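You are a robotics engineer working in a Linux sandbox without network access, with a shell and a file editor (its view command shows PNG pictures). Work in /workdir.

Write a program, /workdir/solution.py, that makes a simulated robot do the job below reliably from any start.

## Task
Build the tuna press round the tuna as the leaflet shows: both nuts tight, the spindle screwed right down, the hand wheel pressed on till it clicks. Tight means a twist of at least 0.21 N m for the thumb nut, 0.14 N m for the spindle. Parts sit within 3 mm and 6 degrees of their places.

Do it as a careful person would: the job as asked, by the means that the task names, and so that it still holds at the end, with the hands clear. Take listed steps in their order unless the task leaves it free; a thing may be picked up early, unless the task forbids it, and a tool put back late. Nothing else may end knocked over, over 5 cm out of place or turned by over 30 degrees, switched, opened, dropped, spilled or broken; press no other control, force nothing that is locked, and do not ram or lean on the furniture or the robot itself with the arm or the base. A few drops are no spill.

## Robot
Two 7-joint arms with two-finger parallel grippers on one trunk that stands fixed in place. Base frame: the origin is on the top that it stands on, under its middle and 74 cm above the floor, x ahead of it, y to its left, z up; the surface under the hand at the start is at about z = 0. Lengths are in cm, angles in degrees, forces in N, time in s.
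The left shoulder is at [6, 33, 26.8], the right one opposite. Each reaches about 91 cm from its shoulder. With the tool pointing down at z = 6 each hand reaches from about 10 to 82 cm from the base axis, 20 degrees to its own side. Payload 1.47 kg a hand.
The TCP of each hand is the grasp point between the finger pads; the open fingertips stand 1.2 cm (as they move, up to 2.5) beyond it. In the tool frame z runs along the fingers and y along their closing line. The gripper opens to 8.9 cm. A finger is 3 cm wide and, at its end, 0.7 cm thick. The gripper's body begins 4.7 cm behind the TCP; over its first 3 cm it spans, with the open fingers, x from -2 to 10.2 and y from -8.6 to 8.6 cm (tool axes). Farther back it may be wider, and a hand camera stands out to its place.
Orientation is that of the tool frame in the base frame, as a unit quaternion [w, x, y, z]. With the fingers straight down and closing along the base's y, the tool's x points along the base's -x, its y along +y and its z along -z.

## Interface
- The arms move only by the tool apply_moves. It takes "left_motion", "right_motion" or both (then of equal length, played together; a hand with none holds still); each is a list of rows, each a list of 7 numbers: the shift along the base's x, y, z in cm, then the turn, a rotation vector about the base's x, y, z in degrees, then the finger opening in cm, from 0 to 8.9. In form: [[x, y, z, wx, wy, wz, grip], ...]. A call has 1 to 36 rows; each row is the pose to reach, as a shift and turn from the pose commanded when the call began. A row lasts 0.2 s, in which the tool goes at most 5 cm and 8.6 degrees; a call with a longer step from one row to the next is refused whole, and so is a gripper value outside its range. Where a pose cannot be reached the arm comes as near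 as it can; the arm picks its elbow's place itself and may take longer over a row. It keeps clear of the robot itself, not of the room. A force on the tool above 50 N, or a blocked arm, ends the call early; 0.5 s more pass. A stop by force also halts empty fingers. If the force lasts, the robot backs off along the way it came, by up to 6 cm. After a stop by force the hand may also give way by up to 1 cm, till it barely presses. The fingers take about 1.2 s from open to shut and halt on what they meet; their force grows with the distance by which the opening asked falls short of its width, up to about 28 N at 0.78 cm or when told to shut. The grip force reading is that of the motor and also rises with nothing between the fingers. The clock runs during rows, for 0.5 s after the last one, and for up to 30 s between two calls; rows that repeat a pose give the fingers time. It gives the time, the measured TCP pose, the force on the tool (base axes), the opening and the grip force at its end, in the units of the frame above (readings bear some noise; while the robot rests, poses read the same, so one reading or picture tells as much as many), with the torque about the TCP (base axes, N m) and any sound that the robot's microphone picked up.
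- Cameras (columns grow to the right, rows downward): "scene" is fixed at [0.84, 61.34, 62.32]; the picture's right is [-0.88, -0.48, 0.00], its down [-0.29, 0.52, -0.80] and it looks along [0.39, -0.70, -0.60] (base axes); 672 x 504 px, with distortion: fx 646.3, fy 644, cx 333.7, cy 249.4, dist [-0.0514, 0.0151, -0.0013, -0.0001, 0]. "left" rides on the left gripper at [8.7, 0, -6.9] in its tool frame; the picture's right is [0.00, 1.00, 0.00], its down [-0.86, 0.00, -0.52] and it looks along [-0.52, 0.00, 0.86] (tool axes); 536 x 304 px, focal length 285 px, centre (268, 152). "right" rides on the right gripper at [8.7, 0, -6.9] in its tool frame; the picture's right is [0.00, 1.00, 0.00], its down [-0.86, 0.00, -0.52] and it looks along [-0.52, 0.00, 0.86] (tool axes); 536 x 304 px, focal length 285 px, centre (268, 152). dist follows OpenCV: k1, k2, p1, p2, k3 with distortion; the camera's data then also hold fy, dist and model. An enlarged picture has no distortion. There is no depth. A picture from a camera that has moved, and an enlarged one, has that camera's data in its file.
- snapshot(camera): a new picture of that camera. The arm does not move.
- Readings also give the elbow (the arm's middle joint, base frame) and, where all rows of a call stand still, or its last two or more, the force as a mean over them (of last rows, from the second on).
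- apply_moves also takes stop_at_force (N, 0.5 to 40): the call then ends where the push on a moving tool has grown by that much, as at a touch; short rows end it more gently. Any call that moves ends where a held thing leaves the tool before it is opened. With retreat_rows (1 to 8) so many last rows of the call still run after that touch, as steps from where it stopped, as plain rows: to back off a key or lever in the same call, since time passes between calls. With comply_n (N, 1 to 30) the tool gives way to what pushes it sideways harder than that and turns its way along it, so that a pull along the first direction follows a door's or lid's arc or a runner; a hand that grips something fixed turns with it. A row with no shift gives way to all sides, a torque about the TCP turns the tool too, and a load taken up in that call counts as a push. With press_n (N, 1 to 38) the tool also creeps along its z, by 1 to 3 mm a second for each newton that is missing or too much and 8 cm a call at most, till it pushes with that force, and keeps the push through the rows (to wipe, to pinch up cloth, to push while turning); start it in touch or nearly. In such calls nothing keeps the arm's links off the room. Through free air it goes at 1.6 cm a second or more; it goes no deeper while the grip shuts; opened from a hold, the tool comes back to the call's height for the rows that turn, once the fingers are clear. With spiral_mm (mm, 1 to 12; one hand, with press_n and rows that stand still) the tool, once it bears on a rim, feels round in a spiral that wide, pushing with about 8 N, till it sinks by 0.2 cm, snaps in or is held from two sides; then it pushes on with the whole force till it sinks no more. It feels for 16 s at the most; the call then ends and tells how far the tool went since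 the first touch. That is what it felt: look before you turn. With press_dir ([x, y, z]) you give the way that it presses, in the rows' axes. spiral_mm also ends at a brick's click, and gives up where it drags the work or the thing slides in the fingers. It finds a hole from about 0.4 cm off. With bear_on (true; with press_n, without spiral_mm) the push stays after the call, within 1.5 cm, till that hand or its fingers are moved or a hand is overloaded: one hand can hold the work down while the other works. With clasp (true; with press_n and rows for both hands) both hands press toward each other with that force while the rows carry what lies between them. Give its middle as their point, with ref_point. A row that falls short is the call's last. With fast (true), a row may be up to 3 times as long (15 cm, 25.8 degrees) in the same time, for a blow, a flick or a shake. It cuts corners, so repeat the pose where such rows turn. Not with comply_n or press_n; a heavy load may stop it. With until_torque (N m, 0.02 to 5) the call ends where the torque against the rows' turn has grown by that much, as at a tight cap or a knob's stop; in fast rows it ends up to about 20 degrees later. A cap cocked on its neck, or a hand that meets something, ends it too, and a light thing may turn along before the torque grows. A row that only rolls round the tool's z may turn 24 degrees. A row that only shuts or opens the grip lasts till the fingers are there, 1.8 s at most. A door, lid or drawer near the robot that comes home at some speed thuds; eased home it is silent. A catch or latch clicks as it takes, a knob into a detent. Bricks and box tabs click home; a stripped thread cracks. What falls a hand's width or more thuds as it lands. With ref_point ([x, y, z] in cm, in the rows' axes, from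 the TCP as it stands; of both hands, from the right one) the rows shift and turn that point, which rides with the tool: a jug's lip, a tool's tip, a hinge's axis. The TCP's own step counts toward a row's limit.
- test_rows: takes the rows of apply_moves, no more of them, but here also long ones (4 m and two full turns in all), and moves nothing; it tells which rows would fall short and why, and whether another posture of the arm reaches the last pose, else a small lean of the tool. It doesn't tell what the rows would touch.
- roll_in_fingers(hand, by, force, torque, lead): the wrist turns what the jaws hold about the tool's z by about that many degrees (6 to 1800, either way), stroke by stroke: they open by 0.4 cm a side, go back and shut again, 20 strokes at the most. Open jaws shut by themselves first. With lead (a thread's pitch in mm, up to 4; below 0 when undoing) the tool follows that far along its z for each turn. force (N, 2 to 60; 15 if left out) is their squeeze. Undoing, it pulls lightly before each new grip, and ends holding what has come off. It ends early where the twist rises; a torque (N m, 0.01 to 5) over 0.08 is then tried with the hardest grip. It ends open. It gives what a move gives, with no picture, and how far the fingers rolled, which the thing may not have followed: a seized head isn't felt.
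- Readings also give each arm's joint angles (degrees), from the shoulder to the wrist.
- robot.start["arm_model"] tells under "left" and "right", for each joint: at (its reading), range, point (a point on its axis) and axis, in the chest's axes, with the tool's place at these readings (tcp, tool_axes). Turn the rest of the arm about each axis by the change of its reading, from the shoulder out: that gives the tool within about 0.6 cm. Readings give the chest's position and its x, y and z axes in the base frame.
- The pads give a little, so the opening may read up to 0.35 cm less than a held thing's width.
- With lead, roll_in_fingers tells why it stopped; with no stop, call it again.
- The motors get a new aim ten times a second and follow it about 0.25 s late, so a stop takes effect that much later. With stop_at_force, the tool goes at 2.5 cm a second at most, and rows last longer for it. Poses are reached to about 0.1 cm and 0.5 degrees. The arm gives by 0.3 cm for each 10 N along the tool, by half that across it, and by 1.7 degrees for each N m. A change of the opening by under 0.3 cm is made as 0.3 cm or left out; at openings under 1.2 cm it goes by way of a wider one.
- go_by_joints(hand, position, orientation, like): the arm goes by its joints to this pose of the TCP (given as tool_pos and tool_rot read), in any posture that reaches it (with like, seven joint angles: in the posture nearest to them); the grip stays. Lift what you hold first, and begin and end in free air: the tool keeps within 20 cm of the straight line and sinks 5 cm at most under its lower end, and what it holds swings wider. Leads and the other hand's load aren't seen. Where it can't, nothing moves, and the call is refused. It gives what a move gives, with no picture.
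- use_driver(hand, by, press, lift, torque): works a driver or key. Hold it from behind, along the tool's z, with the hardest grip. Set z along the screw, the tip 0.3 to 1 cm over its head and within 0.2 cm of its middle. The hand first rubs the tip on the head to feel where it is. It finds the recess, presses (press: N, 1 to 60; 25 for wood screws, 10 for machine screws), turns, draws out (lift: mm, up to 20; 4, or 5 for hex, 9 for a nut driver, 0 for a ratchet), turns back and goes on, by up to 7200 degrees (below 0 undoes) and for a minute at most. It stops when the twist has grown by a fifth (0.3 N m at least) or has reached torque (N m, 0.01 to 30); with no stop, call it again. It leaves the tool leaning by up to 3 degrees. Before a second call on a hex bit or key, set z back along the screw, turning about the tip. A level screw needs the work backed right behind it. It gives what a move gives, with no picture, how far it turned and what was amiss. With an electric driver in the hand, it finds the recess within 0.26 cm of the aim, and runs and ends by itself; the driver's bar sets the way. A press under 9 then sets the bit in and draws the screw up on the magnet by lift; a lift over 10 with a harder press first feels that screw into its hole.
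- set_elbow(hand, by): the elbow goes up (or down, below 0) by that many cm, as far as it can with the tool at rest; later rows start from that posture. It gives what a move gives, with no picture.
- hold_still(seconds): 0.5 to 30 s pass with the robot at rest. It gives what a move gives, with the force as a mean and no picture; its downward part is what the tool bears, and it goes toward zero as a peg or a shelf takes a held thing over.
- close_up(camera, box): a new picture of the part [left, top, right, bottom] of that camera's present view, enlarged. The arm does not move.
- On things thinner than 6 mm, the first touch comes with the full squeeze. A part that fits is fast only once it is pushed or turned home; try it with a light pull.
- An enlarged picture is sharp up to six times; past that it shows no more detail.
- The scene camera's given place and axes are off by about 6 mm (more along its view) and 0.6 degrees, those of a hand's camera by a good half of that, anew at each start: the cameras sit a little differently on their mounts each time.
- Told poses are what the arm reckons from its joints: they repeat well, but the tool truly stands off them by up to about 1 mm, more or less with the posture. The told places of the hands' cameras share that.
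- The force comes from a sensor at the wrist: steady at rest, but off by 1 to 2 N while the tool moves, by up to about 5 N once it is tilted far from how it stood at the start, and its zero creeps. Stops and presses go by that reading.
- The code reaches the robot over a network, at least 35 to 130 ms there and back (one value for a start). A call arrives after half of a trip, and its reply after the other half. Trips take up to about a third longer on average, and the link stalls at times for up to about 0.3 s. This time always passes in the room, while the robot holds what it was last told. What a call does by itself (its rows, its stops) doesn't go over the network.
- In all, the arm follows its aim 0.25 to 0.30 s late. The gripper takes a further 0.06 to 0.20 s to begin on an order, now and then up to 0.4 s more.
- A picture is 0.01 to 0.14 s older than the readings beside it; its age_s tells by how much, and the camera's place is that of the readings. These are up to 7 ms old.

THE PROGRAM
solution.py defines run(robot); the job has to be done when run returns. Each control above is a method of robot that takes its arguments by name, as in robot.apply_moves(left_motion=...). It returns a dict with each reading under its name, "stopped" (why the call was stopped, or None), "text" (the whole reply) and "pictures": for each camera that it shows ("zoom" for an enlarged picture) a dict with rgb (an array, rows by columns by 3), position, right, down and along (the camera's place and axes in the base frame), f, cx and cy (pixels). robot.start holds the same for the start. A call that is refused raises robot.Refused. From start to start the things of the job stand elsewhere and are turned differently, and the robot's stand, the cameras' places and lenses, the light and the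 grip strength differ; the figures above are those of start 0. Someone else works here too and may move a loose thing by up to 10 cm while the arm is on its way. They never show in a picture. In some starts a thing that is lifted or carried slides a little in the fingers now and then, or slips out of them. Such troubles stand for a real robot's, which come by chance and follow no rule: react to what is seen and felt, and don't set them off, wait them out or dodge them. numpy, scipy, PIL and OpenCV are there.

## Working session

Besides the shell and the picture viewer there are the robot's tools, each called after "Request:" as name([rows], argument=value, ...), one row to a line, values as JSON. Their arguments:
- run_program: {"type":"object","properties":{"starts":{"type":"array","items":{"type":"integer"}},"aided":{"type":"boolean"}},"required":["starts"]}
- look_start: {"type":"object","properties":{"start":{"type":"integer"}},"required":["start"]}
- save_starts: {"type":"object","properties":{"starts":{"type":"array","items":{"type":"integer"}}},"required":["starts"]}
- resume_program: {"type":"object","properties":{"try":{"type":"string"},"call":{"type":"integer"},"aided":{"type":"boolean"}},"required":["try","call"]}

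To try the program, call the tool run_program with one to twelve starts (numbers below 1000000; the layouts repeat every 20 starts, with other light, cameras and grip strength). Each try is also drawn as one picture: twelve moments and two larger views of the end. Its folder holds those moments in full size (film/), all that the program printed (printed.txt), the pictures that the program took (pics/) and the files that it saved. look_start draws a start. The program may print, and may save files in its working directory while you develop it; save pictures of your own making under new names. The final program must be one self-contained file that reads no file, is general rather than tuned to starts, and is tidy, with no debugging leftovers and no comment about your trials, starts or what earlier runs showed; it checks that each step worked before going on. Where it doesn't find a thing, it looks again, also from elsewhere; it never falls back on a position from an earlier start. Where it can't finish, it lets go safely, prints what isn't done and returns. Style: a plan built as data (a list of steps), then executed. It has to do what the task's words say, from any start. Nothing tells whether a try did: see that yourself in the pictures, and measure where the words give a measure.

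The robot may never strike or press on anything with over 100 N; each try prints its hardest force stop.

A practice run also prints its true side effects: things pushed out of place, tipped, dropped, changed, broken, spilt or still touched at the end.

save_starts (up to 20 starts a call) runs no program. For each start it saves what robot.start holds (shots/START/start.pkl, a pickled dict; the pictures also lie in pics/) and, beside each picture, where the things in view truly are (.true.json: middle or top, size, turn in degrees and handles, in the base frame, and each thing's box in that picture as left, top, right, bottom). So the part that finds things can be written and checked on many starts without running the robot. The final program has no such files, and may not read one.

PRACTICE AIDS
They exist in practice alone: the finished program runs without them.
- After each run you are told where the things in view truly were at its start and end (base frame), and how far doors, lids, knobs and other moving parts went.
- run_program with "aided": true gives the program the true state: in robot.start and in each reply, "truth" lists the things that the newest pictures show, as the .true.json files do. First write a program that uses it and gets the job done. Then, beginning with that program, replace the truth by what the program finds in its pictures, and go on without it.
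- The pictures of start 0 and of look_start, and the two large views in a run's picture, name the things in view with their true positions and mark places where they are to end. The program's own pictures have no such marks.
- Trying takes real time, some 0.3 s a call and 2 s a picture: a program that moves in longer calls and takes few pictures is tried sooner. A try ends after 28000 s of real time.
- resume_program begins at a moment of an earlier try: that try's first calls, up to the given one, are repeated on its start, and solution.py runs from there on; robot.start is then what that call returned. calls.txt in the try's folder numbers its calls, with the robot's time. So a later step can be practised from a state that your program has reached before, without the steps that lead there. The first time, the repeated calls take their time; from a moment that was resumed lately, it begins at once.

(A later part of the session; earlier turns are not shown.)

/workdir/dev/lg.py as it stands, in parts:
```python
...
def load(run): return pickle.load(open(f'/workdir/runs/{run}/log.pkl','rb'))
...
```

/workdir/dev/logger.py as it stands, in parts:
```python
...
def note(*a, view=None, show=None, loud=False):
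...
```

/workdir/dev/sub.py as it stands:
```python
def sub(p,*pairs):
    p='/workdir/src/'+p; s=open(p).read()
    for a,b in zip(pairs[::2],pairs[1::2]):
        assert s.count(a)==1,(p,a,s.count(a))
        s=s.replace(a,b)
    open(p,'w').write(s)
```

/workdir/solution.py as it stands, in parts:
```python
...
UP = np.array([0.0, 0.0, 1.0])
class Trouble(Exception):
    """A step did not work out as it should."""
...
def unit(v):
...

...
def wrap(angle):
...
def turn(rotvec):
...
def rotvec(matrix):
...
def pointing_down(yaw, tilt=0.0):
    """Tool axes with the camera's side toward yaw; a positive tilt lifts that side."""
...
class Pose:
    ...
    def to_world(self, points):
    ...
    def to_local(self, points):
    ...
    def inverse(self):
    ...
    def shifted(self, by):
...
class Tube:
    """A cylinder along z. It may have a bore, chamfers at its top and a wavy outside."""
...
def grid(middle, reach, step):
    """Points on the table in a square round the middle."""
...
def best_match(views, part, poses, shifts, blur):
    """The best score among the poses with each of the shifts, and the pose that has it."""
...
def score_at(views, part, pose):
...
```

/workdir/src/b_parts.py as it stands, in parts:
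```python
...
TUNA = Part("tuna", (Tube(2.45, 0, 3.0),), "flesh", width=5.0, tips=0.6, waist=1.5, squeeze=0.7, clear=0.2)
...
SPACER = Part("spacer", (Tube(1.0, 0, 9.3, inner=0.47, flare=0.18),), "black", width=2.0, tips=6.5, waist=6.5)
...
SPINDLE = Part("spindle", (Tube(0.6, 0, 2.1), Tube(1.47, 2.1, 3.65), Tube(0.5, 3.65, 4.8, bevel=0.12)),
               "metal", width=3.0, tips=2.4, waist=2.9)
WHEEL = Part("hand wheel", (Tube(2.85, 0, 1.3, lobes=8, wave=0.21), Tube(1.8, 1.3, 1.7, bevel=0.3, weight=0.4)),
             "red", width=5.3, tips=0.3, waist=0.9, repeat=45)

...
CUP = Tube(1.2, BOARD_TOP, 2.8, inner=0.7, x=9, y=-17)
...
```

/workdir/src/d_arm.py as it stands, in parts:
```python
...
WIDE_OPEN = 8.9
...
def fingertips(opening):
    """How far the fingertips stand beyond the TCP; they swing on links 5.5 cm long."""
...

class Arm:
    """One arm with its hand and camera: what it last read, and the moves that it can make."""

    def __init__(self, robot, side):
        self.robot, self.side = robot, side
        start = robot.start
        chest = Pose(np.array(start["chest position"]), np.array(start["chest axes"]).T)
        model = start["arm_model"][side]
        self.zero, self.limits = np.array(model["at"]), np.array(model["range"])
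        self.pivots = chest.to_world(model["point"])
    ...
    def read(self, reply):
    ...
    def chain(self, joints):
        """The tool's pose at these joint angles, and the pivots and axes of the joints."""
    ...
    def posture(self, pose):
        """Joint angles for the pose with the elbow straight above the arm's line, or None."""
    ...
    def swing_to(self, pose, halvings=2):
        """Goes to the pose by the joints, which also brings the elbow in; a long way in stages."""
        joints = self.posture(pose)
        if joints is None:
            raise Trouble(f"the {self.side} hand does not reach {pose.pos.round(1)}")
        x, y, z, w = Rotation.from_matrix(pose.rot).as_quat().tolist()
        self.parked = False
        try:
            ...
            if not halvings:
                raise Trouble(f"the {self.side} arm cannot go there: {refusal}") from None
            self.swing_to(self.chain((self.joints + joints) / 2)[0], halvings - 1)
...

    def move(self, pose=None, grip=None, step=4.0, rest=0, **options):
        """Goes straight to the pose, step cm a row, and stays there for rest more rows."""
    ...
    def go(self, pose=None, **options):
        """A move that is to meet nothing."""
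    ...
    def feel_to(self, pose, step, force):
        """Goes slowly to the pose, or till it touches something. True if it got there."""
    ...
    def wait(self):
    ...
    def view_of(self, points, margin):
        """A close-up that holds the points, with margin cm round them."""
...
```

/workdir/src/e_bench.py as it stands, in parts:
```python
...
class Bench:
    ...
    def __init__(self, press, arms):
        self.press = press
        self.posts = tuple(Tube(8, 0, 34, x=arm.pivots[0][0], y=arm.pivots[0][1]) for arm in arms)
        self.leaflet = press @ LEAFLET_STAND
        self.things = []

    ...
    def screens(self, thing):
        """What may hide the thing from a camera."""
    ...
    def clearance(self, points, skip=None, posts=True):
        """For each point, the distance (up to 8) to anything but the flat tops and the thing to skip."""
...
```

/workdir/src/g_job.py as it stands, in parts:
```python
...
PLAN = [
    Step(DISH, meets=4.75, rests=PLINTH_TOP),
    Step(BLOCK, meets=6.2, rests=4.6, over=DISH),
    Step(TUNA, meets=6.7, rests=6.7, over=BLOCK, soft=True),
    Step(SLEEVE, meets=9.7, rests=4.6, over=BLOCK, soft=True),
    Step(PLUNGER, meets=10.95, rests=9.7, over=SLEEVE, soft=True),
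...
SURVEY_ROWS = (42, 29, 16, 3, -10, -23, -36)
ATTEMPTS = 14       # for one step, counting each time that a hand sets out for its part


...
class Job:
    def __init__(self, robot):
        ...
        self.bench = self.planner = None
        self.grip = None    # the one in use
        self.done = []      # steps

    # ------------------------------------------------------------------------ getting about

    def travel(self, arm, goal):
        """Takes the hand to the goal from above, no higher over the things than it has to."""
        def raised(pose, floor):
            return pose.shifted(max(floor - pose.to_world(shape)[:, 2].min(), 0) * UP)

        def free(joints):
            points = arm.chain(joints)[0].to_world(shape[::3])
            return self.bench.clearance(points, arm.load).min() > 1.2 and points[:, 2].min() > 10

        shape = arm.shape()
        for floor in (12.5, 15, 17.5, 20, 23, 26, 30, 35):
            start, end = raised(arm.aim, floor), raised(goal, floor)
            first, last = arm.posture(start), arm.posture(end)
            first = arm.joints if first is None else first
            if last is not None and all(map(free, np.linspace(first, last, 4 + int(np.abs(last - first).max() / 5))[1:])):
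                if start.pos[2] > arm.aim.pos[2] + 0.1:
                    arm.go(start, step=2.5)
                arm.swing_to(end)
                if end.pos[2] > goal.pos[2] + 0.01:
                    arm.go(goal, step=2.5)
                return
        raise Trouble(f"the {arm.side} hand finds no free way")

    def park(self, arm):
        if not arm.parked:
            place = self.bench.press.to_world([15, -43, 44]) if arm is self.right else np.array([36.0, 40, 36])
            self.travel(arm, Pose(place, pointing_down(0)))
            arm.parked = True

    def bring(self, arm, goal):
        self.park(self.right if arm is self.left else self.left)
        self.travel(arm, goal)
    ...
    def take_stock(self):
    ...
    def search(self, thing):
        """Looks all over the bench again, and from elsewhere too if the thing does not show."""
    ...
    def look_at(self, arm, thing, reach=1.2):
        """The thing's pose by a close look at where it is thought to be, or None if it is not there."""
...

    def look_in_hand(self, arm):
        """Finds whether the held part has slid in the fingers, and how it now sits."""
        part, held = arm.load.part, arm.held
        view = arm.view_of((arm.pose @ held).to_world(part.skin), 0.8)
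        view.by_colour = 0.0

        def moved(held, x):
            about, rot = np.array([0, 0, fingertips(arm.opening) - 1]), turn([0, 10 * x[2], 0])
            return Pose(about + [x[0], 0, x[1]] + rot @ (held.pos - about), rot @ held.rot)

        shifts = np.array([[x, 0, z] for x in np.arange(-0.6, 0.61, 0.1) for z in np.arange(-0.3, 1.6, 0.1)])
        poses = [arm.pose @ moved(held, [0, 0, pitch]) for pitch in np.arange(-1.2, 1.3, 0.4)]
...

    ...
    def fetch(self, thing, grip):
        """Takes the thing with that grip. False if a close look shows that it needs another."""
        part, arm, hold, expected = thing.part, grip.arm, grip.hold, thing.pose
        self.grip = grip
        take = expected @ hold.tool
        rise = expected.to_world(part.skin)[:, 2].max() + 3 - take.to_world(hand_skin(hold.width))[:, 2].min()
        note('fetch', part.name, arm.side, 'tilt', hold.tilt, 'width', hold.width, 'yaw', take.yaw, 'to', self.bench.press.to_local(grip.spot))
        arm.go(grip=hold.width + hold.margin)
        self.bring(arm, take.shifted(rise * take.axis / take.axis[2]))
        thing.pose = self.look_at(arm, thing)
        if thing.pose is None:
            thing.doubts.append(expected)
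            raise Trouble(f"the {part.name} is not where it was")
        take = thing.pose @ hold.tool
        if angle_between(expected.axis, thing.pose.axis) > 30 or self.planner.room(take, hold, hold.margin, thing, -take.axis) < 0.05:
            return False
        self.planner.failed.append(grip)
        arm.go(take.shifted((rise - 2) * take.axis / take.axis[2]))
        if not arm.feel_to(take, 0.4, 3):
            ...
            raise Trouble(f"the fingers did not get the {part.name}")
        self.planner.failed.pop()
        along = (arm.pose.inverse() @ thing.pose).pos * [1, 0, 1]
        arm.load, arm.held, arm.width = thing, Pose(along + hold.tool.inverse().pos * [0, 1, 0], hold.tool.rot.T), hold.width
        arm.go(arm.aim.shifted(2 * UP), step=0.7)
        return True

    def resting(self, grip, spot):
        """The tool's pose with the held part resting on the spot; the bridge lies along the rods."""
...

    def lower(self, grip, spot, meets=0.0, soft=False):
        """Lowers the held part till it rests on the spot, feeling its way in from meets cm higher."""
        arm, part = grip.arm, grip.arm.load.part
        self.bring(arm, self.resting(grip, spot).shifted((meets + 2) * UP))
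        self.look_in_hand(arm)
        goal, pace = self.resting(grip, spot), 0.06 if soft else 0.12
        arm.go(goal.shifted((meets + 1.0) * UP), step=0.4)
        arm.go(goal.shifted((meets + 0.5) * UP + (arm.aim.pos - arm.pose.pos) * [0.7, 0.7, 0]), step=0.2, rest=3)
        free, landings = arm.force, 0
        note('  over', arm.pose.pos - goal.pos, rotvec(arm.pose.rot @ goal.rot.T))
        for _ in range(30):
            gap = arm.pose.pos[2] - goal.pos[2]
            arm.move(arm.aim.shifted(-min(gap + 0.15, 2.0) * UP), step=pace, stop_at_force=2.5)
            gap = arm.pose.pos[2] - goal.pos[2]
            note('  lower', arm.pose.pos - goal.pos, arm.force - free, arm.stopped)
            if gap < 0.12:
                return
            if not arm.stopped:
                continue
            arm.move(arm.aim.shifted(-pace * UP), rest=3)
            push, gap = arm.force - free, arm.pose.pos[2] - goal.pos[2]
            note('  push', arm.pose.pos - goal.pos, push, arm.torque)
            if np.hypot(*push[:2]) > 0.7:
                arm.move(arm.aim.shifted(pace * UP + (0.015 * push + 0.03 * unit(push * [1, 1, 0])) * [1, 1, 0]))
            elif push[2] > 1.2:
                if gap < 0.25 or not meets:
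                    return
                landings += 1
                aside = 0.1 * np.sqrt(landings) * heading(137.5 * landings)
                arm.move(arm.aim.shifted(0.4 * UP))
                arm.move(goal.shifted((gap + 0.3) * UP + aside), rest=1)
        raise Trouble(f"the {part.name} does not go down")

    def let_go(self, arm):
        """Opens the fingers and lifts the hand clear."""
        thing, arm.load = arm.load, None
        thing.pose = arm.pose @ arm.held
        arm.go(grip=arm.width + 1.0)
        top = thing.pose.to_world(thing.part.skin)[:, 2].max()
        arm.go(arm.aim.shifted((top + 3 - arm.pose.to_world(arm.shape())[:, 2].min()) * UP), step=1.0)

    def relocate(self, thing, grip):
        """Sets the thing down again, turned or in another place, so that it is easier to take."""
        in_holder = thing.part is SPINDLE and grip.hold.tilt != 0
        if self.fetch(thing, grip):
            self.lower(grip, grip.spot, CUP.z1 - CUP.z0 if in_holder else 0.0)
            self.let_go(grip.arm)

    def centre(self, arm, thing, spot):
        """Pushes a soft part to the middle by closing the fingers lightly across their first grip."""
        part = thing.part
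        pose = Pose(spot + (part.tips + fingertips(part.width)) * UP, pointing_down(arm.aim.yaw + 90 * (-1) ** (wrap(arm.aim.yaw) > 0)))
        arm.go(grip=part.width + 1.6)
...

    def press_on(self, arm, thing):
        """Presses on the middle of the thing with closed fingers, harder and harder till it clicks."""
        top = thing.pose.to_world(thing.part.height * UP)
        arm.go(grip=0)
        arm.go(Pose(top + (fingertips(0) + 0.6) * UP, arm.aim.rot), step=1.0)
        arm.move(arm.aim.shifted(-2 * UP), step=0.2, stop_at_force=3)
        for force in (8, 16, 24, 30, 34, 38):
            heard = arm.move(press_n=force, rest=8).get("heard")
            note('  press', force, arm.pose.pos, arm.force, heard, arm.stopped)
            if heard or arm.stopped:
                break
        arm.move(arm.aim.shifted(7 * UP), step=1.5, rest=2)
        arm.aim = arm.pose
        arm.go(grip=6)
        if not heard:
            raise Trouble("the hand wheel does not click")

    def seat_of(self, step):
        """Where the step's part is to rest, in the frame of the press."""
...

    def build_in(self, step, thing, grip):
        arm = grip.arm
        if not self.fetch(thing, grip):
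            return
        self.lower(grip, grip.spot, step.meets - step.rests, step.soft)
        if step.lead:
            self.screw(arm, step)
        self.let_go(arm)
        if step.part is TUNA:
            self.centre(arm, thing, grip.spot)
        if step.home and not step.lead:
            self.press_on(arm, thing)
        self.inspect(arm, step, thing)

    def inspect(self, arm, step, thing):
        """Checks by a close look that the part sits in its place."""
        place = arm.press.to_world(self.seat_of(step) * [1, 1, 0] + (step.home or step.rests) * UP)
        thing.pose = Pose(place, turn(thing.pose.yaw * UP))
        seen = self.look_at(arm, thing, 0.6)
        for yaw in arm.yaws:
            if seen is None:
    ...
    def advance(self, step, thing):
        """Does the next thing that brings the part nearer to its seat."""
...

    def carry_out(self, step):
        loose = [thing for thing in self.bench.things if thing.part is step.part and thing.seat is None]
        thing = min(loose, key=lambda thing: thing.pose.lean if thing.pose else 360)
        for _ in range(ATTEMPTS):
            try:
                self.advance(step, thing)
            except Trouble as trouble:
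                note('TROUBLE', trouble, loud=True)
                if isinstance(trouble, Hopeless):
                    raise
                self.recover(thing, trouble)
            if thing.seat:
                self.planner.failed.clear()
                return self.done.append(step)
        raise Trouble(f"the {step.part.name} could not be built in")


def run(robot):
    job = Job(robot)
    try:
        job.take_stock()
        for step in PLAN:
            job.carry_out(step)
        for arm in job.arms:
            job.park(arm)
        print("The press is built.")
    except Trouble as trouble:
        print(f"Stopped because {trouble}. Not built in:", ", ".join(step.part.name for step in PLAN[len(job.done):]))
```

```bash
cd /workdir/dev && python3 - <<'E'
from sub import sub
import re
sub('b_parts.py','"red", width=5.3,','"red", width=5.7,')
sub('e_bench.py','Tube(8, 0, 34, x=arm','Tube(10.5, 0, 36, x=arm')
sub('d_arm.py','''class Arm:
''','''class Refused(Trouble):
    """The robot finds no way to a pose."""


class Arm:
''','raise Trouble(f"the {self.side} arm cannot go there: {refusal}") from None','raise Refused(f"the {self.side} arm cannot go there: {refusal}") from None',
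'raise Trouble(f"the {self.side} hand does not reach {pose.pos.round(1)}")','raise Refused(f"the {self.side} hand does not reach {pose.pos.round(1)}")')
s=open('/workdir/src/g_job.py').read()
def method(name,new):
    global s
    m=re.search(r'    def %s\(self.*?(?=\n    def |\n    # ---|\n\n\ndef )'%name,s,re.S); assert m,name
    s=s[:m.start()]+new.strip('\n')+'\n'+s[m.end():]
method('travel','''
    def travel(self, arm, goal):
        """Takes the hand to the goal from above, no higher over the things than it has to."""
        def raised(pose, floor):
            """The pose with all of the hand above the floor, as far as the arm reaches, and its joints."""
            for by in np.arange(max(floor - pose.to_world(shape)[:, 2].min(), 0), -0.1, -2.5):
                joints = arm.posture(pose.shifted(by * UP))
                if joints is not None:
                    return pose.shifted(by * UP), joints
            return pose, arm.posture(pose)

        def room(joints):
            points = arm.chain(joints)[0].to_world(shape[::3])
            return min(self.bench.clearance(points, arm.load).min(), points[:, 2].min() - 9)

        shape = arm.shape()
        for floor in (12.5, 15, 17.5, 20, 23, 26, 30, 35):
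            (start, first), (end, last) = raised(arm.aim, floor), raised(goal, floor)
            first = arm.joints if first is None else first
            if last is None or room(first) < 0.4:
                continue
            least = min(room(first) - 0.1, 1.2)
            if all(room(joints) > least for joints in np.linspace(first, last, 4 + int(np.abs(last - first).max() / 2.5))):
                if start.pos[2] > arm.aim.pos[2] + 0.1:
                    arm.go(start, step=2.5)
                arm.swing_to(end)
                if end.pos[2] > goal.pos[2] + 0.01:
                    arm.go(goal, step=2.5)
                return
        raise Refused(f"the {arm.side} hand finds no free way")
''')
method('look_in_hand','''
    def look_in_hand(self, arm):
        """Looks whether the held part has slid down in the fingers, and allows for it."""
        part, expected = arm.load.part, arm.pose @ arm.held
        view = arm.view_of(expected.to_world(part.skin), 0.8)
        view.by_colour = 0.0
        score, pose = best_match([view], part, [expected], np.arange(-1.5, 0.21, 0.04)[:, None] * UP, 0.06)
        note('in hand', part.name, score, score_at([view], part, expected), pose.pos - expected.pos, view=view, show=(part, pose))
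        if score > max(0.25, 1.15 * score_at([view], part, expected)):
            arm.held = arm.pose.inverse() @ pose
''')
method('lower','''
    def lower(self, grip, spot, meets=0.0, soft=False):
        """Lowers the held part till it rests on the spot, feeling its way in from meets cm higher."""
        arm, part = grip.arm, grip.arm.load.part
        self.bring(arm, self.resting(grip, spot).shifted((meets + 2.5) * UP))
        arm.wait()
        free, pace, offsets, deepest = arm.force, 0.06 if soft else 0.12, iter(SEARCH_OFFSETS), np.inf
        if meets:
            self.look_in_hand(arm)
        goal = self.resting(grip, spot)
        arm.move(goal.shifted((meets + 1.5) * UP), step=0.3, stop_at_force=2.5)
        arm.move(goal.shifted((meets + 1.0) * UP + (arm.aim.pos - arm.pose.pos) * [0.7, 0.7, 0]), step=2 * pace, stop_at_force=2.5)
        note('  over', arm.pose.pos - goal.pos, rotvec(arm.pose.rot @ goal.rot.T))
        for _ in range(45):
            arm.move(arm.aim.shifted(-min(arm.pose.pos[2] - goal.pos[2] + 0.15, 35 * pace) * UP), step=pace, stop_at_force=2.5)
            note('  lower', arm.pose.pos - goal.pos, arm.force - free, arm.stopped)
            if arm.pose.pos[2] - goal.pos[2] < 0.12:
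                return
            if not arm.stopped:
                continue
            arm.move(arm.aim.shifted(-pace * UP), rest=3)
            push = arm.force - free
            sideways = push * [1, 1, 0]
            note('  push', arm.pose.pos - goal.pos, push, arm.torque)
            if np.linalg.norm(push) < 1.2:
                continue
            if meets and deepest == np.inf:
                self.look_in_hand(arm)
                goal = self.resting(grip, spot)
            gap = arm.pose.pos[2] - goal.pos[2]
            if push[2] > 1.2 and (gap < 0.2 or not meets):
                return
            if gap < meets - 0.3 or gap < deepest - 0.04 and np.linalg.norm(sideways) > 0.7:
                arm.move(arm.aim.shifted(pace * UP + 0.015 * sideways + 0.03 * unit(sideways)))
            else:
                offset = next(offsets, None)
                if offset is None:
                    break
                arm.move(arm.aim.shifted(0.4 * UP))
                arm.move(goal.shifted((gap + 0.3) * UP + turn(goal.yaw * UP) @ [*offset, 0]), rest=1)
            deepest = min(deepest, gap)
        raise Trouble(f"the {part.name} does not go down")
''')
method('let_go','''
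    def let_go(self, arm):
        thing, arm.load = arm.load, None
        thing.pose = arm.pose @ arm.held
        arm.go(grip=arm.width + 1.0)

    def back_off(self, arm, thing):
        """Lifts the open hand clear of the thing."""
        top = thing.pose.to_world(thing.part.skin)[:, 2].max()
        arm.go(arm.aim.shifted((top + 3 - arm.pose.to_world(arm.shape())[:, 2].min()) * UP), step=1.0)

    def put_back(self, arm):
        """Sets the held thing down where it was taken."""
        thing = arm.load
        self.travel(arm, self.taken_at.shifted(3 * UP))
        arm.feel_to(self.taken_at, 0.12, 2.5)
        self.let_go(arm)
        self.back_off(arm, thing)
''')
method('relocate','''
    def relocate(self, thing, grip):
        """Sets the thing down again, turned or in another place, so that it is easier to take."""
        in_holder = thing.part is SPINDLE and grip.hold.tilt != 0
        if self.fetch(thing, grip):
            self.lower(grip, grip.spot, CUP.z1 - CUP.z0 if in_holder else 0.0)
            self.let_go(grip.arm)
            self.back_off(grip.arm, thing)
''')
method('centre','''
    def reach_round(self, arm, thing, yaw):
        """Brings the open fingers round a part that stands in the press; from above, unless they are there."""
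        part = thing.part
        pose = Pose(thing.pose.to_world((part.tips + fingertips(part.width)) * UP), pointing_down(yaw))
        if np.linalg.norm(pose.pos - arm.aim.pos) > 1.5 or abs(wrap(yaw - arm.aim.yaw)) > 5:
            arm.go(grip=part.width + 1.6)
            self.travel(arm, pose.shifted((part.height - part.tips + 1) * UP))
        if not arm.feel_to(pose, 0.2, 2.5):
            raise Trouble(f"the fingers meet the {part.name}")

    def centre(self, arm, thing, yaw):
        """Pushes a soft part to the middle by closing the fingers lightly on it."""
        self.reach_round(arm, thing, yaw)
        arm.go(grip=thing.part.width - 0.3)
        arm.go(grip=thing.part.width + 1.0)
''')
method('screw','''
    def screw(self, arm, step, thing):
        """Turns the part down its thread till it is tight."""
        self.reach_round(arm, thing, arm.aim.yaw)
        start, depth = arm.pose.pos[2], thing.pose.pos[2] - step.home + 0.3
        for _ in range(6):
            turns = min(2.0, 10 * (depth - start + arm.pose.pos[2]) / step.lead)
            if turns < 0.1:
                break
            reply = arm.read(self.robot.roll_in_fingers(hand=arm.side, by=float(360 * turns), force=15, torque=step.torque, lead=step.lead))
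            arm.aim, arm.grip = arm.pose, arm.opening
            note('  roll', start - arm.pose.pos[2], reply['stopped'], [l[:150] for l in reply['text'].split('\\n') if not l.startswith(('left', 'right', 'chest', 'time', 'stopped'))])
            if "torque asked" in arm.stopped:
                return arm.go(grip=step.part.width + 1.0)
        raise Trouble(f"the {step.part.name} does not come tight")
''')
method('press_on','''
    def press_on(self, arm, thing):
        """Presses on the middle of the thing with closed fingers, harder and harder till it clicks."""
        top = thing.pose.to_world(thing.part.height * UP)
        arm.go(grip=0)
        arm.go(Pose(top + (fingertips(0) + 0.6) * UP, arm.aim.rot), step=1.0)
        arm.move(arm.aim.shifted(-2 * UP), step=0.2, stop_at_force=3)
        for force in (8, 16, 24, 30, 34, 38):
            heard = arm.move(press_n=force, rest=8).get("heard")
            note('  press', force, arm.pose.pos, arm.force, heard, arm.stopped)
            if heard or arm.stopped:
                break
        arm.move(arm.aim.shifted(7 * UP), step=1.5, rest=2)
        arm.aim = arm.pose
        arm.go(grip=WIDE_OPEN)
        if not heard:
            raise Trouble("the hand wheel does not click")
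''')
method('build_in','''
    def build_in(self, step, thing, grip):
        if self.fetch(thing, grip):
            self.lower(grip, grip.spot, step.meets - step.rests, step.soft)
            self.let_go(grip.arm)
            thing.pose = Pose(grip.spot, turn(thing.pose.yaw * UP))
            self.finish(grip.arm, step, thing)

    def finish(self, arm, step, thing):
        """Does what is left once the part rests on its seat, and checks the result."""
        if step.lead:
            self.screw(arm, step, thing)
        if step.part is TUNA:
            self.centre(arm, thing, arm.aim.yaw + (-90 if arm.aim.yaw > 0 else 90))
        self.back_off(arm, thing)
        if step.home and not step.lead:
            self.press_on(arm, thing)
        thing.pose = Pose(thing.pose.pos * [1, 1, 0] + (step.home or step.rests) * UP, thing.pose.rot)
        self.inspect(arm, thing)
''')
method('inspect','''
    def inspect(self, arm, thing):
        """Checks by a close look, from several sides if need be, that the part sits where it should."""
        for yaw in (None, *arm.yaws):
            if yaw is not None:
                self.bring(arm, Pose(thing.pose.to_world((thing.part.height + 6) * UP), arm.press.rot @ pointing_down(yaw)))
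            seen = self.look_at(arm, thing, 0.8)
            if seen and seen.lean < 5 and np.linalg.norm(seen.pos - thing.pose.pos) < 0.35:
                thing.pose, thing.seat = seen, arm.press.inverse() @ seen
                note('SEAT', thing.part.name, thing.seat.pos)
                return
        raise Trouble(f"the {thing.part.name} is not in its place")

    def find_on_press(self, arm, step, thing):
        """Looks from two sides for a part that was let go over its seat. True if it rests on that."""
        part, views = thing.part, []
        seat = Pose(arm.press.to_world(self.seat_of(step)), arm.press.rot @ turn(90 * UP))
        arm.go(grip=WIDE_OPEN)
        thing.pose = seat.shifted((step.meets - step.rests) * (part is not SPACER) * UP)
        for yaw in arm.yaws:
            self.bring(arm, Pose(thing.pose.to_world((part.height + 7) * UP), arm.press.rot @ pointing_down(yaw)))
            views.append(arm.view_of(seat.to_world(part.skin), 2.5))
            views[-1].screens += self.bench.screens(thing)
            views[-1].by_colour = 0.5
        heights = np.arange((step.home or step.rests) - step.rests, thing.pose.pos[2] - step.rests + 0.3, 0.12)
        shifts = (grid([0, 0], 1.5, 0.15) + heights[:, None, None] * UP).reshape(-1, 3)
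        poses = [Pose(seat.pos, turn(spin * UP) @ seat.rot) for spin in range(0, 45 if part is WHEEL else 1, 5)]
        score, pose = max((best_match(views, part, poses, chunk, 0.1) for chunk in np.array_split(shifts, len(heights))), key=lambda found: found[0])
        off = pose.pos - seat.pos
        note('on press', part.name, score, off, view=views[-1], show=(part, pose))
        thing.pose = pose if score > 1.2 * part.clear else None
        if thing.pose and np.hypot(*off[:2]) < (1.0 if part is TUNA else 0.35) and off[2] < 0.3:
            thing.pose = Pose(seat.pos + min(off[2], 0) * UP, pose.rot)
            return True
        return False
''')
method('recover','''
    def recover(self, step, thing, trouble):
        """Frees the hand after trouble, and finishes the step if the part has come to rest on its seat."""
        grip, self.grip = self.grip, None
        arm = grip.arm
        if arm.load and not isinstance(trouble, Slipped):
            self.planner.failed.append(grip)
            return self.put_back(arm)
        if isinstance(trouble, Refused):
            return
        thing.fallen |= arm.load is not None
        thing.pose = arm.load = None
        arm.go(grip=max(arm.grip, grip.hold.width + 1))
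        arm.move(arm.aim.shifted(-4 * arm.aim.axis), step=1.0)
        if np.hypot(*(arm.press.to_local(arm.pose.pos) - self.seat_of(step))[:2]) < 4:
            self.grip = grip
            if self.find_on_press(arm, step, thing):
                if step.part is TUNA:
                    self.centre(arm, thing, arm.aim.yaw)
                self.finish(arm, step, thing)
''')
method('carry_out','''
    def carry_out(self, step):
        loose = [thing for thing in self.bench.things if thing.part is step.part and thing.seat is None]
        thing, trouble = min(loose, key=lambda thing: thing.pose.lean if thing.pose else 360), None
        for _ in range(ATTEMPTS):
            try:
                if trouble and self.grip:
                    self.recover(step, thing, trouble)
                else:
                    self.advance(step, thing)
                self.grip = trouble = None
            except Hopeless:
                raise
            except Trouble as error:
                note('TROUBLE', error, loud=True)
                trouble = error
            if thing.seat:
                self.planner.failed.clear()
                return self.done.append(step)
        raise Trouble(f"the {step.part.name} could not be built in")

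    def withdraw(self):
        """Sets down what is still held and takes both hands away."""
        for arm in sorted(self.arms, key=lambda arm: arm.parked):
            try:
                if arm.load:
                    self.put_back(arm)
                if self.bench:
                    self.park(arm)
            except Trouble as trouble:
                print(f"The {arm.side} hand stays where it is: {trouble}.")
''')
s=s[:s.index('def run(robot):')]+'''def run(robot):
    job = Job(robot)
    try:
        job.take_stock()
        for step in PLAN:
            job.carry_out(step)
        print("The press is built.")
    except Trouble as trouble:
        print(f"Stopped because {trouble}. Not built in:", ", ".join(step.part.name for step in PLAN[len(job.done):]))
    job.withdraw()
'''
open('/workdir/src/g_job.py','w').write(s)
sub('g_job.py','''ATTEMPTS = 14       # for one step, counting each time that a hand sets out for its part
''','''ATTEMPTS = 18       # for one step, counting each search, each grip and each recovery
# Where to try next when a part lands on a rim: along the fingers' pads, where it is less sure, and across.
SEARCH_OFFSETS = ((0.13, 0), (-0.13, 0), (0, 0.13), (0, -0.13), (0.26, 0.05), (-0.26, -0.05), (0.15, -0.17), (-0.15, 0.17),
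                  (0.15, 0.2), (-0.15, -0.2), (0.39, 0), (-0.39, 0), (0.52, 0), (-0.52, 0), (0.65, 0), (-0.65, 0))
''',
'''        self.grip = None    # the one in use
        self.done = []      # steps
''','''        self.grip = None        # the one in use
        self.taken_at = None    # the tool's pose as it took its load
        self.done = []          # steps
''',
'''        self.grip = grip
        take = expected''','''        self.grip = grip
        self.planner.failed.append(grip)
        take = expected''',
'''            thing.doubts.append(expected)
''','''            thing.doubts.append(expected)
            self.planner.failed.pop()
''',
'''            return False
        self.planner.failed.append(grip)
''','''            self.planner.failed.pop()
            return False
''',
'''        arm.go(arm.aim.shifted(2 * UP), step=0.7)
''','''        self.taken_at = arm.aim
        arm.go(arm.aim.shifted(2 * UP), step=0.7)
''')
sub('g_job.py','''        grip, self.grip = self.grip, None
        arm = grip.arm
''','''        grip, arm = self.grip, self.grip.arm
''','''            self.grip = grip
            if self.find_on_press(arm, step, thing):
                if step.part is TUNA:
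                    self.centre(arm, thing, arm.aim.yaw)
                self.finish(arm, step, thing)
''','''            if self.find_on_press(arm, step, thing):
                if step.part is TUNA:
                    self.centre(arm, thing, arm.aim.yaw)
                self.finish(arm, step, thing)
''')
E
cd /workdir; dev/build.sh dev/logger.py; python3 -m pyflakes solution.py 2>/dev/null | head; cd dev; export OMP_NUM_THREADS=1; (python3 t16.py 0 > /tmp/a0.txt 2>&1 &) ; python3 t16.py 1 > /tmp/a1.txt 2>&1; sleep 8; cat /tmp/a0.txt /tmp/a1.txt
```

```text
0 *spind:Rt50[0.6] 2s
2 sleev:Lt-11 *spind:R[0.2]w4.8@[14.  4.] *spind:Rt50 2s
4 *spind:Lw2.9@[14. 14.] *spind:Lt50 2s
6 sleev:Lt-16 plung:Lt-12 *nut:Rt-12>0.5@[ 14. -10.] *spind:R[0.7]w1.0@[ 14. -10.] *spind:Lt-35[0.4] 4s
8 plung:Lt-12 1s
10 *spind:Rt50[0.1] 1s
12 plung:Rt-24[0.3] *spind:Rw1.2@[ 14. -10.] *spind:Lt42 3s
14 plung:Lt-12 *nut:Rt50 *nut:Rt50[0.7] *spind:Rt50 3s
16 *spind:Rt50 1s
18 *spind:Rt-35[0.6] 2s
1 sleev:Lt-18 *nut:Rt-12@[  2. -34.] 3s
3 sleev:Lt-20 plung:Rt-12 *nut:Rt-24[0.5]@[14.  2.] *spind:Rt-35[1.0] 3s
5 plung:Lt-12 2s
7 sleev:Lt16 *nut:Rt-12@[  2. -34.] *spind:Rt-35 2s
9 *nut:Rt-12>0.5@[14.  2.] *nut:Rt-12@[  2. -34.] *spind:R[0.7]w2.9@[14.  2.] *spind:Rt-35[0.3] 4s
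11 block:L[0.3]>0.5 *nut:Rt-12@[14.  4.] *spind:Rt50[0.3] 2s
13 *spind:L[0.7]w2.9@[14. -8.] *spind:Lt50 3s
15 plung:Rt-24[0.4] *spind:Lw4.8@[ 14. -10.] *spind:Lt50 3s
17 plung:Rt-12 *spind:Rw4.8@[ 14. -10.] *spind:Rt42 2s
19 plung:Lt-24 *nut:Rt-12>0.5@[ 14. -10.] *spind:Rt50 4s
```

Request:
run_program(starts=[0,2,3,4,6,7,9,14], aided=true)

```text
start 0: the program ran to its end; ended at 1120 s after 441 calls; force stops 0; side effects: none; picture: runs/018_start0/film.png
truly, at the start (base frame, cm): drip dish middle [35.0, 12.0, 2.2], turned -90.0 degrees; drain block middle [34.0, 24.0, 2.3], turned -90.0 degrees; cake of tuna middle [44.6, 15.1, 2.7], turned -93.0 degrees; perforated sleeve middle [45.7, 7.0, 4.4], turned 149.0 degrees; plunger middle [26.8, -23.9, 2.9], turned 10.0 degrees; bridge bar middle [47.5, -33.5, 3.3], turned -90.0 degrees; spacer tube middle [40.0, -33.0, 5.9], turned -90.0 degrees; spacer tube middle [40.0, -39.0, 5.9], turned -90.0 degrees; thumb nut middle [29.4, -32.8, 2.0], turned 16.0 degrees; thumb nut middle [35.4, -43.1, 2.0], turned 175.0 degrees; spindle middle [41.7, -19.7, 2.7], turned 133.0 degrees; hand wheel middle [43.7, -6.9, 2.1], turned 89.0 degrees; press plinth middle [31.0, -8.0, 8.5], turned -90.0 degrees; press parts board middle [36.0, -8.0, 1.4], turned -90.0 degrees; tuna press leaflet middle [62.3, -11.3, 13.3], turned -90.0 degrees
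truly, at the end (base frame, cm): drip dish middle [31.0, -8.1, 5.2], turned -67.0 degrees; drain block middle [31.0, -8.1, 5.7], turned 158.0 degrees; cake of tuna middle [31.0, -8.1, 8.2], turned -160.0 degrees; perforated sleeve middle [31.1, -8.1, 7.8], turned 81.0 degrees; plunger middle [31.1, -8.1, 11.4], turned -28.0 degrees; bridge bar middle [31.0, -7.9, 14.4], turned -90.0 degrees; spacer tube middle [31.0, -16.0, 8.8], turned -68.0 degrees; spacer tube middle [30.9, 0.0, 8.8], turned -68.0 degrees; thumb nut middle [31.0, -16.0, 15.4], turned 9.0 degrees; thumb nut middle [31.0, 0.0, 15.4], turned -176.0 degrees; spindle middle [31.0, -7.9, 15.6], turned 86.0 degrees; hand wheel middle [31.0, -7.9, 17.6], turned 89.0 degrees
 386 TROUBLE the hand wheel slipped out of the fingers
The press is built.
real s 2043 calls 442

start 2: the program ran to its end; ended at 1171 s after 531 calls; force stops 0; side effects: none; picture: runs/018_start2/film.png
truly, at the start (base frame, cm): drip dish middle [35.0, 17.0, 2.2], turned -90.0 degrees; drain block middle [34.0, 29.0, 2.3], turned -90.0 degrees; cake of tuna middle [47.4, 17.5, 2.7], turned 35.0 degrees; perforated sleeve middle [52.8, 27.2, 4.0], turned -48.0 degrees; plunger middle [35.7, -41.6, 2.9], turned 78.0 degrees; bridge bar middle [47.5, -28.5, 3.3], turned -90.0 degrees; spacer tube middle [40.0, -28.0, 5.9], turned -90.0 degrees; spacer tube middle [40.0, -34.0, 5.9], turned -90.0 degrees; thumb nut middle [22.6, -22.1, 2.0], turned 134.0 degrees; thumb nut middle [35.3, -31.7, 2.0], turned -169.0 degrees; spindle middle [38.5, -17.2, 2.7], turned 160.0 degrees; hand wheel middle [44.4, -9.9, 2.1], turned 28.0 degrees; press plinth middle [31.0, -3.0, 8.5], turned -90.0 degrees;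 press parts board middle [36.0, -3.0, 1.4], turned -90.0 degrees; tuna press leaflet middle [63.0, -3.0, 13.3], turned -90.0 degrees
truly, at the end (base frame, cm): drip dish middle [31.0, -3.0, 5.2], turned -157.0 degrees; drain block middle [31.1, -3.0, 5.7], turned -112.0 degrees; cake of tuna middle [31.1, -2.9, 8.2], turned -61.0 degrees; perforated sleeve middle [31.1, -3.0, 7.8], turned -55.0 degrees; plunger middle [31.0, -3.0, 11.4], turned 102.0 degrees; bridge bar middle [31.0, -3.0, 14.4], turned -90.0 degrees; spacer tube middle [31.0, 5.0, 8.8], turned -68.0 degrees; spacer tube middle [31.0, -11.0, 8.8], turned -71.0 degrees; thumb nut middle [31.0, -11.0, 15.4], turned 82.0 degrees; thumb nut middle [31.0, 5.0, 15.4], turned -161.0 degrees; spindle middle [38.4, -17.4, 2.7], turned -112.0 degrees; hand wheel middle [44.4, -9.9, 2.1], turned 28.0 degrees
 125 TROUBLE the tuna is not where it was
 362 TROUBLE the spindle is not where it was
 393 TROUBLE the spindle is not where it was
 430 TROUBLE the spindle is not where it was
 467 TROUBLE the spindle is not where it was
 504 TROUBLE the spindle is not where it was
Stopped because the spindle could not be built in. Not built in: spindle, hand wheel
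real s 1892 calls 532

start 3: the program ran to its end; ended at 1189 s after 540 calls; force stops 0; side effects: none; picture: runs/018_start3/film.png
truly, at the start (base frame, cm): drip dish middle [29.3, 15.9, 2.2], turned 6.0 degrees; drain block middle [33.9, 29.3, 2.3], turned -156.0 degrees; cake of tuna middle [41.0, 16.0, 2.7], turned -90.0 degrees; perforated sleeve middle [47.4, 29.6, 4.1], turned 171.0 degrees; plunger middle [27.2, -39.5, 2.9], turned -133.0 degrees; bridge bar middle [42.5, -28.5, 3.3], turned -90.0 degrees; spacer tube middle [35.0, -28.0, 5.9], turned -90.0 degrees; spacer tube middle [35.0, -34.0, 5.9], turned -90.0 degrees; thumb nut middle [23.9, -29.8, 2.0], turned -170.0 degrees; thumb nut middle [18.7, -32.3, 2.0], turned -89.0 degrees; spindle middle [36.4, -16.6, 2.7], turned 133.0 degrees; hand wheel middle [44.2, -10.3, 2.1], turned 0.0 degrees; tuna press leaflet middle [58.0, -3.0, 13.3], turned -90.0 degrees; press plinth middle [26.0, -3.0, 8.5], turned -90.0 degrees; press parts board middle [31.0, -3.0, 1.4], turned -90.0 degrees
truly, at the end (base frame, cm): drip dish middle [26.0, -3.1, 5.2], turned 29.0 degrees; drain block middle [25.9, -3.1, 5.7], turned -167.0 degrees; cake of tuna middle [25.9, -3.0, 8.2], turned -158.0 degrees; perforated sleeve middle [25.9, -3.1, 7.8], turned -166.0 degrees; plunger middle [25.9, -3.2, 11.4], turned -93.0 degrees; bridge bar middle [26.0, -2.9, 14.4], turned -90.0 degrees; spacer tube middle [25.9, 5.0, 8.8], turned -70.0 degrees; spacer tube middle [26.0, -11.0, 8.8], turned -68.0 degrees; thumb nut middle [26.0, 5.0, 15.4], turned -143.0 degrees; thumb nut middle [26.0, -11.0, 15.4], turned -15.0 degrees; spindle middle [36.4, -16.6, 2.7], turned 133.0 degrees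; hand wheel middle [44.2, -10.3, 2.1], turned 0.0 degrees
 101 TROUBLE the drain block is not where it was
 401 TROUBLE the spindle is not where it was
 460 TROUBLE the spindle is not where it was
 499 TROUBLE the spindle is not where it was
Stopped because the spindle could not be built in. Not built in: spindle, hand wheel
real s 1951 calls 541

start 4: the program ran to its end; ended at 1233 s after 531 calls; force stops 0; side effects: none; picture: runs/018_start4/film.png
truly, at the start (base frame, cm): drip dish middle [30.0, 22.0, 2.2], turned -90.0 degrees; drain block middle [29.0, 34.0, 2.3], turned -90.0 degrees; cake of tuna middle [39.8, 19.0, 2.7], turned -176.0 degrees; perforated sleeve middle [42.8, 35.5, 4.4], turned 40.0 degrees; plunger middle [27.7, -22.0, 2.9], turned 99.0 degrees; bridge bar middle [42.5, -23.5, 3.3], turned -90.0 degrees; spacer tube middle [35.0, -23.0, 5.9], turned -90.0 degrees; spacer tube middle [35.0, -29.0, 5.9], turned -90.0 degrees; thumb nut middle [17.3, -17.8, 2.0], turned -68.0 degrees; thumb nut middle [23.4, -28.1, 2.0], turned 95.0 degrees; spindle middle [26.4, -15.3, 2.7], turned -125.0 degrees; hand wheel middle [39.2, -1.6, 2.1], turned -107.0 degrees; tuna press leaflet middle [57.8, 0.1, 13.3], turned -91.0 degrees; press parts board middle [31.0, 2.0, 1.4], turned -90.0 degrees; press plinth middle [26.0, 2.0, 8.5], turned -90.0 degrees
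truly, at the end (base frame, cm): drip dish middle [26.0, 2.0, 5.2], turned -67.0 degrees; cake of tuna middle [26.0, 2.1, 8.2], turned 117.0 degrees; perforated sleeve middle [26.1, 2.1, 7.8], turned -29.0 degrees; plunger middle [26.1, 2.1, 11.4], turned -148.0 degrees; bridge bar middle [26.0, 2.0, 14.4], turned -90.0 degrees; spacer tube middle [25.9, 10.0, 8.8], turned -68.0 degrees; spacer tube middle [26.0, -6.1, 8.8], turned -73.0 degrees; thumb nut middle [26.0, -6.0, 15.4], turned 32.0 degrees; thumb nut middle [25.9, 10.0, 15.4], turned 146.0 degrees; spindle middle [39.7, 15.4, 2.7], turned 151.0 degrees; hand wheel middle [39.2, -1.6, 2.1], turned -107.0 degrees
arm so far: 148 N']
 492   !! hold_still ['hardest press of base, trunk or arm so far: 148 N']
 494   !! apply_moves ['hardest press of base, trunk or arm so far: 148 N']
 495   !! go_by_joints ['hardest press of base, trunk or arm so far: 148 N']
 496   !! go_by_joints ['hardest press of base, trunk or arm so far: 148 N']
 497   !! apply_moves ['hardest press of base, trunk or arm so far: 148 N']
 498   !! hold_still ['hardest press of base, trunk or arm so far: 148 N']
 499 TROUBLE the spindle is not where it was
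 500   !! apply_moves ['hardest press of base, trunk or arm so far: 148 N']
 501   !! apply_moves ['hardest press of base, trunk or arm so far: 148 N']
 502   !! go_by_joints ['hardest press of base, trunk or arm so far: 148 N']
 503   !! hold_still ['hardest press of base, trunk or arm so far: 148 N']
 505   !! go_by_joints ['hardest press of base, trunk or arm so far: 148 N']
 506   !! hold_still ['hardest press of base, trunk or arm so far: 148 N']
 508   !! go_by_joints ['hardest press of base, trunk or arm so far: 148 N']
 509   !! hold_still ['hardest press of base, trunk or arm so far: 148 N']
 511   !! go_by_joints ['hardest press of base, trunk or arm so far: 148 N']
 512   !! hold_still ['hardest press of base, trunk or arm so far: 148 N']
 514   !! go_by_joints ['hardest press of base, trunk or arm so far: 148 N']
 515   !! go_by_joints ['hardest press of base, trunk or arm so far: 148 N']
 516   !! hold_still ['hardest press of base, trunk or arm so far: 148 N']
 518   !! go_by_joints ['hardest press of base, trunk or arm so far: 148 N']
 519   !! hold_still ['hardest press of base, trunk or arm so far: 148 N']
 521   !! go_by_joints ['hardest press of base, trunk or arm so far: 148 N']
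 522   !! hold_still ['hardest press of base, trunk or arm so far: 148 N']
 524   !! apply_moves ['hardest press of base, trunk or arm so far: 148 N']
 525   !! go_by_joints ['hardest press of base, trunk or arm so far: 148 N']
 526   !! go_by_joints ['hardest press of base, trunk or arm so far: 148 N']
 527   !! apply_moves ['hardest press of base, trunk or arm so far: 148 N']
 528   !! hold_still ['hardest press of base, trunk or arm so far: 148 N']
 529 TROUBLE the spindle is not where it was
Stopped because the spindle could not be built in. Not built in: spindle, hand wheel
 530   !! apply_moves ['hardest press of base, trunk or arm so far: 148 N']
 531   !! go_by_joints ['hardest press of base, trunk or arm so far: 148 N']
real s 1930 calls 532

start 6: the program ran to its end; ended at 1236 s after 572 calls; force stops 0; side effects: none; picture: runs/018_start6/film.png
truly, at the start (base frame, cm): drip dish middle [28.8, 17.6, 2.2], turned -18.0 degrees; drain block middle [37.8, 30.8, 2.3], turned -105.0 degrees; cake of tuna middle [44.0, 19.0, 2.7], turned 73.0 degrees; perforated sleeve middle [47.9, 31.2, 3.9], turned 82.0 degrees; plunger middle [17.4, -20.9, 2.9], turned -112.0 degrees; bridge bar middle [42.5, -28.5, 3.3], turned -90.0 degrees; spacer tube middle [35.0, -28.0, 5.9], turned -90.0 degrees; spacer tube middle [35.0, -34.0, 5.9], turned -90.0 degrees; thumb nut middle [23.6, -28.0, 2.0], turned 19.0 degrees; thumb nut middle [24.4, -37.8, 2.0], turned -166.0 degrees; spindle middle [36.6, -23.2, 2.7], turned 24.0 degrees; hand wheel middle [40.9, 2.6, 2.1], turned 84.0 degrees; tuna press leaflet middle [58.2, -3.1, 13.3], turned -90.0 degrees; press plinth middle [26.0, -3.0, 8.5], turned -90.0 degrees; press parts board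 middle [31.0, -3.0, 1.4], turned -90.0 degrees
truly, at the end (base frame, cm): drip dish middle [26.1, -2.9, 5.2], turned 2.0 degrees; drain block middle [26.2, -2.8, 5.7], turned 170.0 degrees; cake of tuna middle [26.2, -2.8, 8.2], turned 6.0 degrees; perforated sleeve middle [26.2, -2.8, 7.8], turned 103.0 degrees; plunger middle [26.2, -2.8, 11.4], turned -74.0 degrees; bridge bar middle [26.0, -2.9, 14.4], turned -90.0 degrees; spacer tube middle [26.1, 5.0, 8.8], turned -73.0 degrees; spacer tube middle [26.0, -11.0, 8.8], turned -68.0 degrees; thumb nut middle [26.0, 5.0, 15.4], turned 138.0 degrees; thumb nut middle [26.0, -11.0, 15.4], turned -161.0 degrees; spindle middle [40.6, -12.8, 2.7], turned 111.0 degrees; hand wheel middle [40.9, 2.6, 2.1], turned 84.0 degrees
 276 TROUBLE the thumb nut is not where it was
 406 TROUBLE the spindle is not where it was
 444 TROUBLE the spindle is not where it was
 475 TROUBLE the spindle is not where it was
 514 TROUBLE the spindle is not where it was
 545 TROUBLE the spindle is not where it was
Stopped because the spindle could not be built in. Not built in: spindle, hand wheel
real s 2036 calls 573

start 7: the program ran to its end; ended at 1099 s after 428 calls; force stops 0; side effects: none; picture: runs/018_start7/film.png
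truly, at the start (base frame, cm): drip dish middle [35.0, 12.0, 2.2], turned -90.0 degrees; drain block middle [47.1, 0.2, 2.3], turned -95.0 degrees; cake of tuna middle [47.1, 8.9, 2.7], turned 144.0 degrees; perforated sleeve middle [53.0, 20.1, 3.9], turned 12.0 degrees; plunger middle [42.6, -47.7, 2.9], turned -3.0 degrees; bridge bar middle [47.5, -33.5, 3.3], turned -90.0 degrees; spacer tube middle [40.0, -33.0, 5.9], turned -90.0 degrees; spacer tube middle [40.0, -39.0, 5.9], turned -90.0 degrees; thumb nut middle [32.6, -37.4, 2.0], turned 171.0 degrees; thumb nut middle [24.8, -39.4, 2.0], turned -57.0 degrees; spindle middle [35.4, -28.4, 2.7], turned -174.0 degrees; hand wheel middle [45.2, -17.7, 2.1], turned 176.0 degrees; press plinth middle [31.0, -8.0, 8.5], turned -90.0 degrees; press parts board middle [36.0, -8.0, 1.4], turned -90.0 degrees; tuna press leaflet middle [62.6, -6.9, 13.3], turned -90.0 degrees
truly, at the end (base frame, cm): drip dish middle [31.1, -8.0, 5.2], turned -67.0 degrees; drain block middle [31.1, -8.0, 5.7], turned -73.0 degrees; cake of tuna middle [31.1, -8.1, 8.2], turned 77.0 degrees; perforated sleeve middle [31.2, -8.0, 7.8], turned -11.0 degrees; plunger middle [31.2, -8.1, 11.4], turned 5.0 degrees; bridge bar middle [31.0, -8.0, 14.4], turned -90.0 degrees; spacer tube middle [31.1, -16.0, 8.8], turned -68.0 degrees; spacer tube middle [31.0, 0.0, 8.8], turned -69.0 degrees; thumb nut middle [31.0, 0.0, 15.4], turned -151.0 degrees; thumb nut middle [31.0, -16.0, 15.4], turned 12.0 degrees; hand wheel middle [31.0, -8.0, 17.6], turned 180.0 degrees
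The press is built.
real s 2002 calls 429

start 9: the program ran to its end; ended at 1205 s after 568 calls; force stops 0; side effects: none; picture: runs/018_start9/film.png
truly, at the start (base frame, cm): drip dish middle [33.6, 11.7, 2.2], turned -76.0 degrees; drain block middle [37.7, 24.9, 2.3], turned -59.0 degrees; cake of tuna middle [47.5, 7.7, 2.7], turned 154.0 degrees; perforated sleeve middle [47.3, 25.5, 4.4], turned -77.0 degrees; plunger middle [30.1, -32.4, 2.9], turned 81.0 degrees; bridge bar middle [47.5, -33.5, 3.3], turned -90.0 degrees; spacer tube middle [40.0, -33.0, 5.9], turned -90.0 degrees; spacer tube middle [40.0, -39.0, 5.9], turned -90.0 degrees; thumb nut middle [23.7, -37.9, 2.0], turned 146.0 degrees; thumb nut middle [24.4, -45.4, 2.0], turned -36.0 degrees; spindle middle [40.6, -22.3, 2.7], turned -42.0 degrees; hand wheel middle [47.3, -15.6, 2.1], turned -47.0 degrees; press plinth middle [31.0, -8.0, 8.5], turned -90.0 degrees; press parts board middle [36.0, -8.0, 1.4], turned -90.0 degrees; tuna press leaflet middle [63.0, -8.0, 13.3], turned -90.0 degrees
truly, at the end (base frame, cm): drip dish middle [30.9, -8.1, 5.2], turned -54.0 degrees; drain block middle [30.8, -8.1, 5.7], turned -67.0 degrees; cake of tuna middle [30.8, -8.1, 8.2], turned 86.0 degrees; perforated sleeve middle [30.8, -8.1, 7.8], turned -146.0 degrees; plunger middle [30.7, -8.1, 11.4], turned 119.0 degrees; bridge bar middle [31.0, -8.0, 14.4], turned -90.0 degrees; spacer tube middle [30.9, -16.0, 8.8], turned -68.0 degrees; spacer tube middle [31.0, 0.0, 8.8], turned -68.0 degrees; thumb nut middle [31.0, -16.0, 15.4], turned 157.0 degrees; thumb nut middle [31.0, 0.0, 15.4], turned -10.0 degrees; spindle middle [45.6, -6.3, 2.7],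 turned -127.0 degrees; hand wheel middle [47.3, -15.6, 2.1], turned -47.0 degrees
 295 TROUBLE the thumb nut slipped out of the fingers
 428 TROUBLE the spindle is not where it was
 459 TROUBLE the spindle is not where it was
 490 TROUBLE the spindle is not where it was
 527 TROUBLE the spindle is not where it was
 564 TROUBLE the spindle is not where it was
Stopped because the spindle could not be built in. Not built in: spindle, hand wheel
real s 1946 calls 569

start 14: the program ran to its end; ended at 866 s after 442 calls; force stops 0; side effects: none; picture: runs/018_start14/film.png
truly, at the start (base frame, cm): drip dish middle [30.0, 22.0, 2.2], turned -90.0 degrees; drain block middle [29.0, 34.0, 2.3], turned -90.0 degrees; cake of tuna middle [42.8, 24.1, 2.7], turned -50.0 degrees; perforated sleeve middle [45.9, 34.2, 4.4], turned 21.0 degrees; plunger middle [19.4, -24.8, 2.9], turned 176.0 degrees; bridge bar middle [42.5, -23.5, 3.3], turned -90.0 degrees; spacer tube middle [35.0, -23.0, 5.9], turned -90.0 degrees; spacer tube middle [35.0, -29.0, 5.9], turned -90.0 degrees; thumb nut middle [29.3, -26.1, 2.0], turned -10.0 degrees; thumb nut middle [28.9, -40.9, 0.8], turned 75.0 degrees; spindle middle [33.0, -18.5, 2.7], turned 92.0 degrees; hand wheel middle [41.3, -4.0, 2.1], turned -131.0 degrees; tuna press leaflet middle [58.2, -0.5, 13.3], turned -90.0 degrees; press parts board middle [31.0, 2.0, 1.4], turned -90.0 degrees; press plinth middle [26.0, 2.0, 8.5], turned -90.0 degrees
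truly, at the end (base frame, cm): drip dish middle [25.9, 2.0, 5.2], turned -67.0 degrees; cake of tuna middle [25.8, 2.1, 8.2], turned -118.0 degrees; perforated sleeve middle [25.7, 2.1, 7.8], turned -50.0 degrees; plunger middle [25.8, 2.0, 11.4], turned 154.0 degrees; bridge bar middle [26.0, 2.0, 14.4], turned -90.0 degrees; spacer tube middle [26.0, 10.0, 8.8], turned -71.0 degrees; spacer tube middle [26.0, -6.0, 8.9], turned -72.0 degrees; thumb nut middle [26.0, 10.0, 15.4], turned 89.0 degrees; thumb nut middle [28.9, -40.9, 0.8], turned 75.0 degrees; spindle middle [32.8, -18.4, 2.7], turned 169.0 degrees; hand wheel middle [41.3, -4.0, 2.1], turned -131.0 degrees
 144 TROUBLE the left hand was stopped: stopped in row 1 (left hand): the held thing left the tool; the commanded pose is now the measured one
 337 TROUBLE the fingers meet something on their way to the thumb nut
Stopped because the thumb nut could not be built in. Not built in: thumb nut, spindle, hand wheel
real s 1262 calls 443
```

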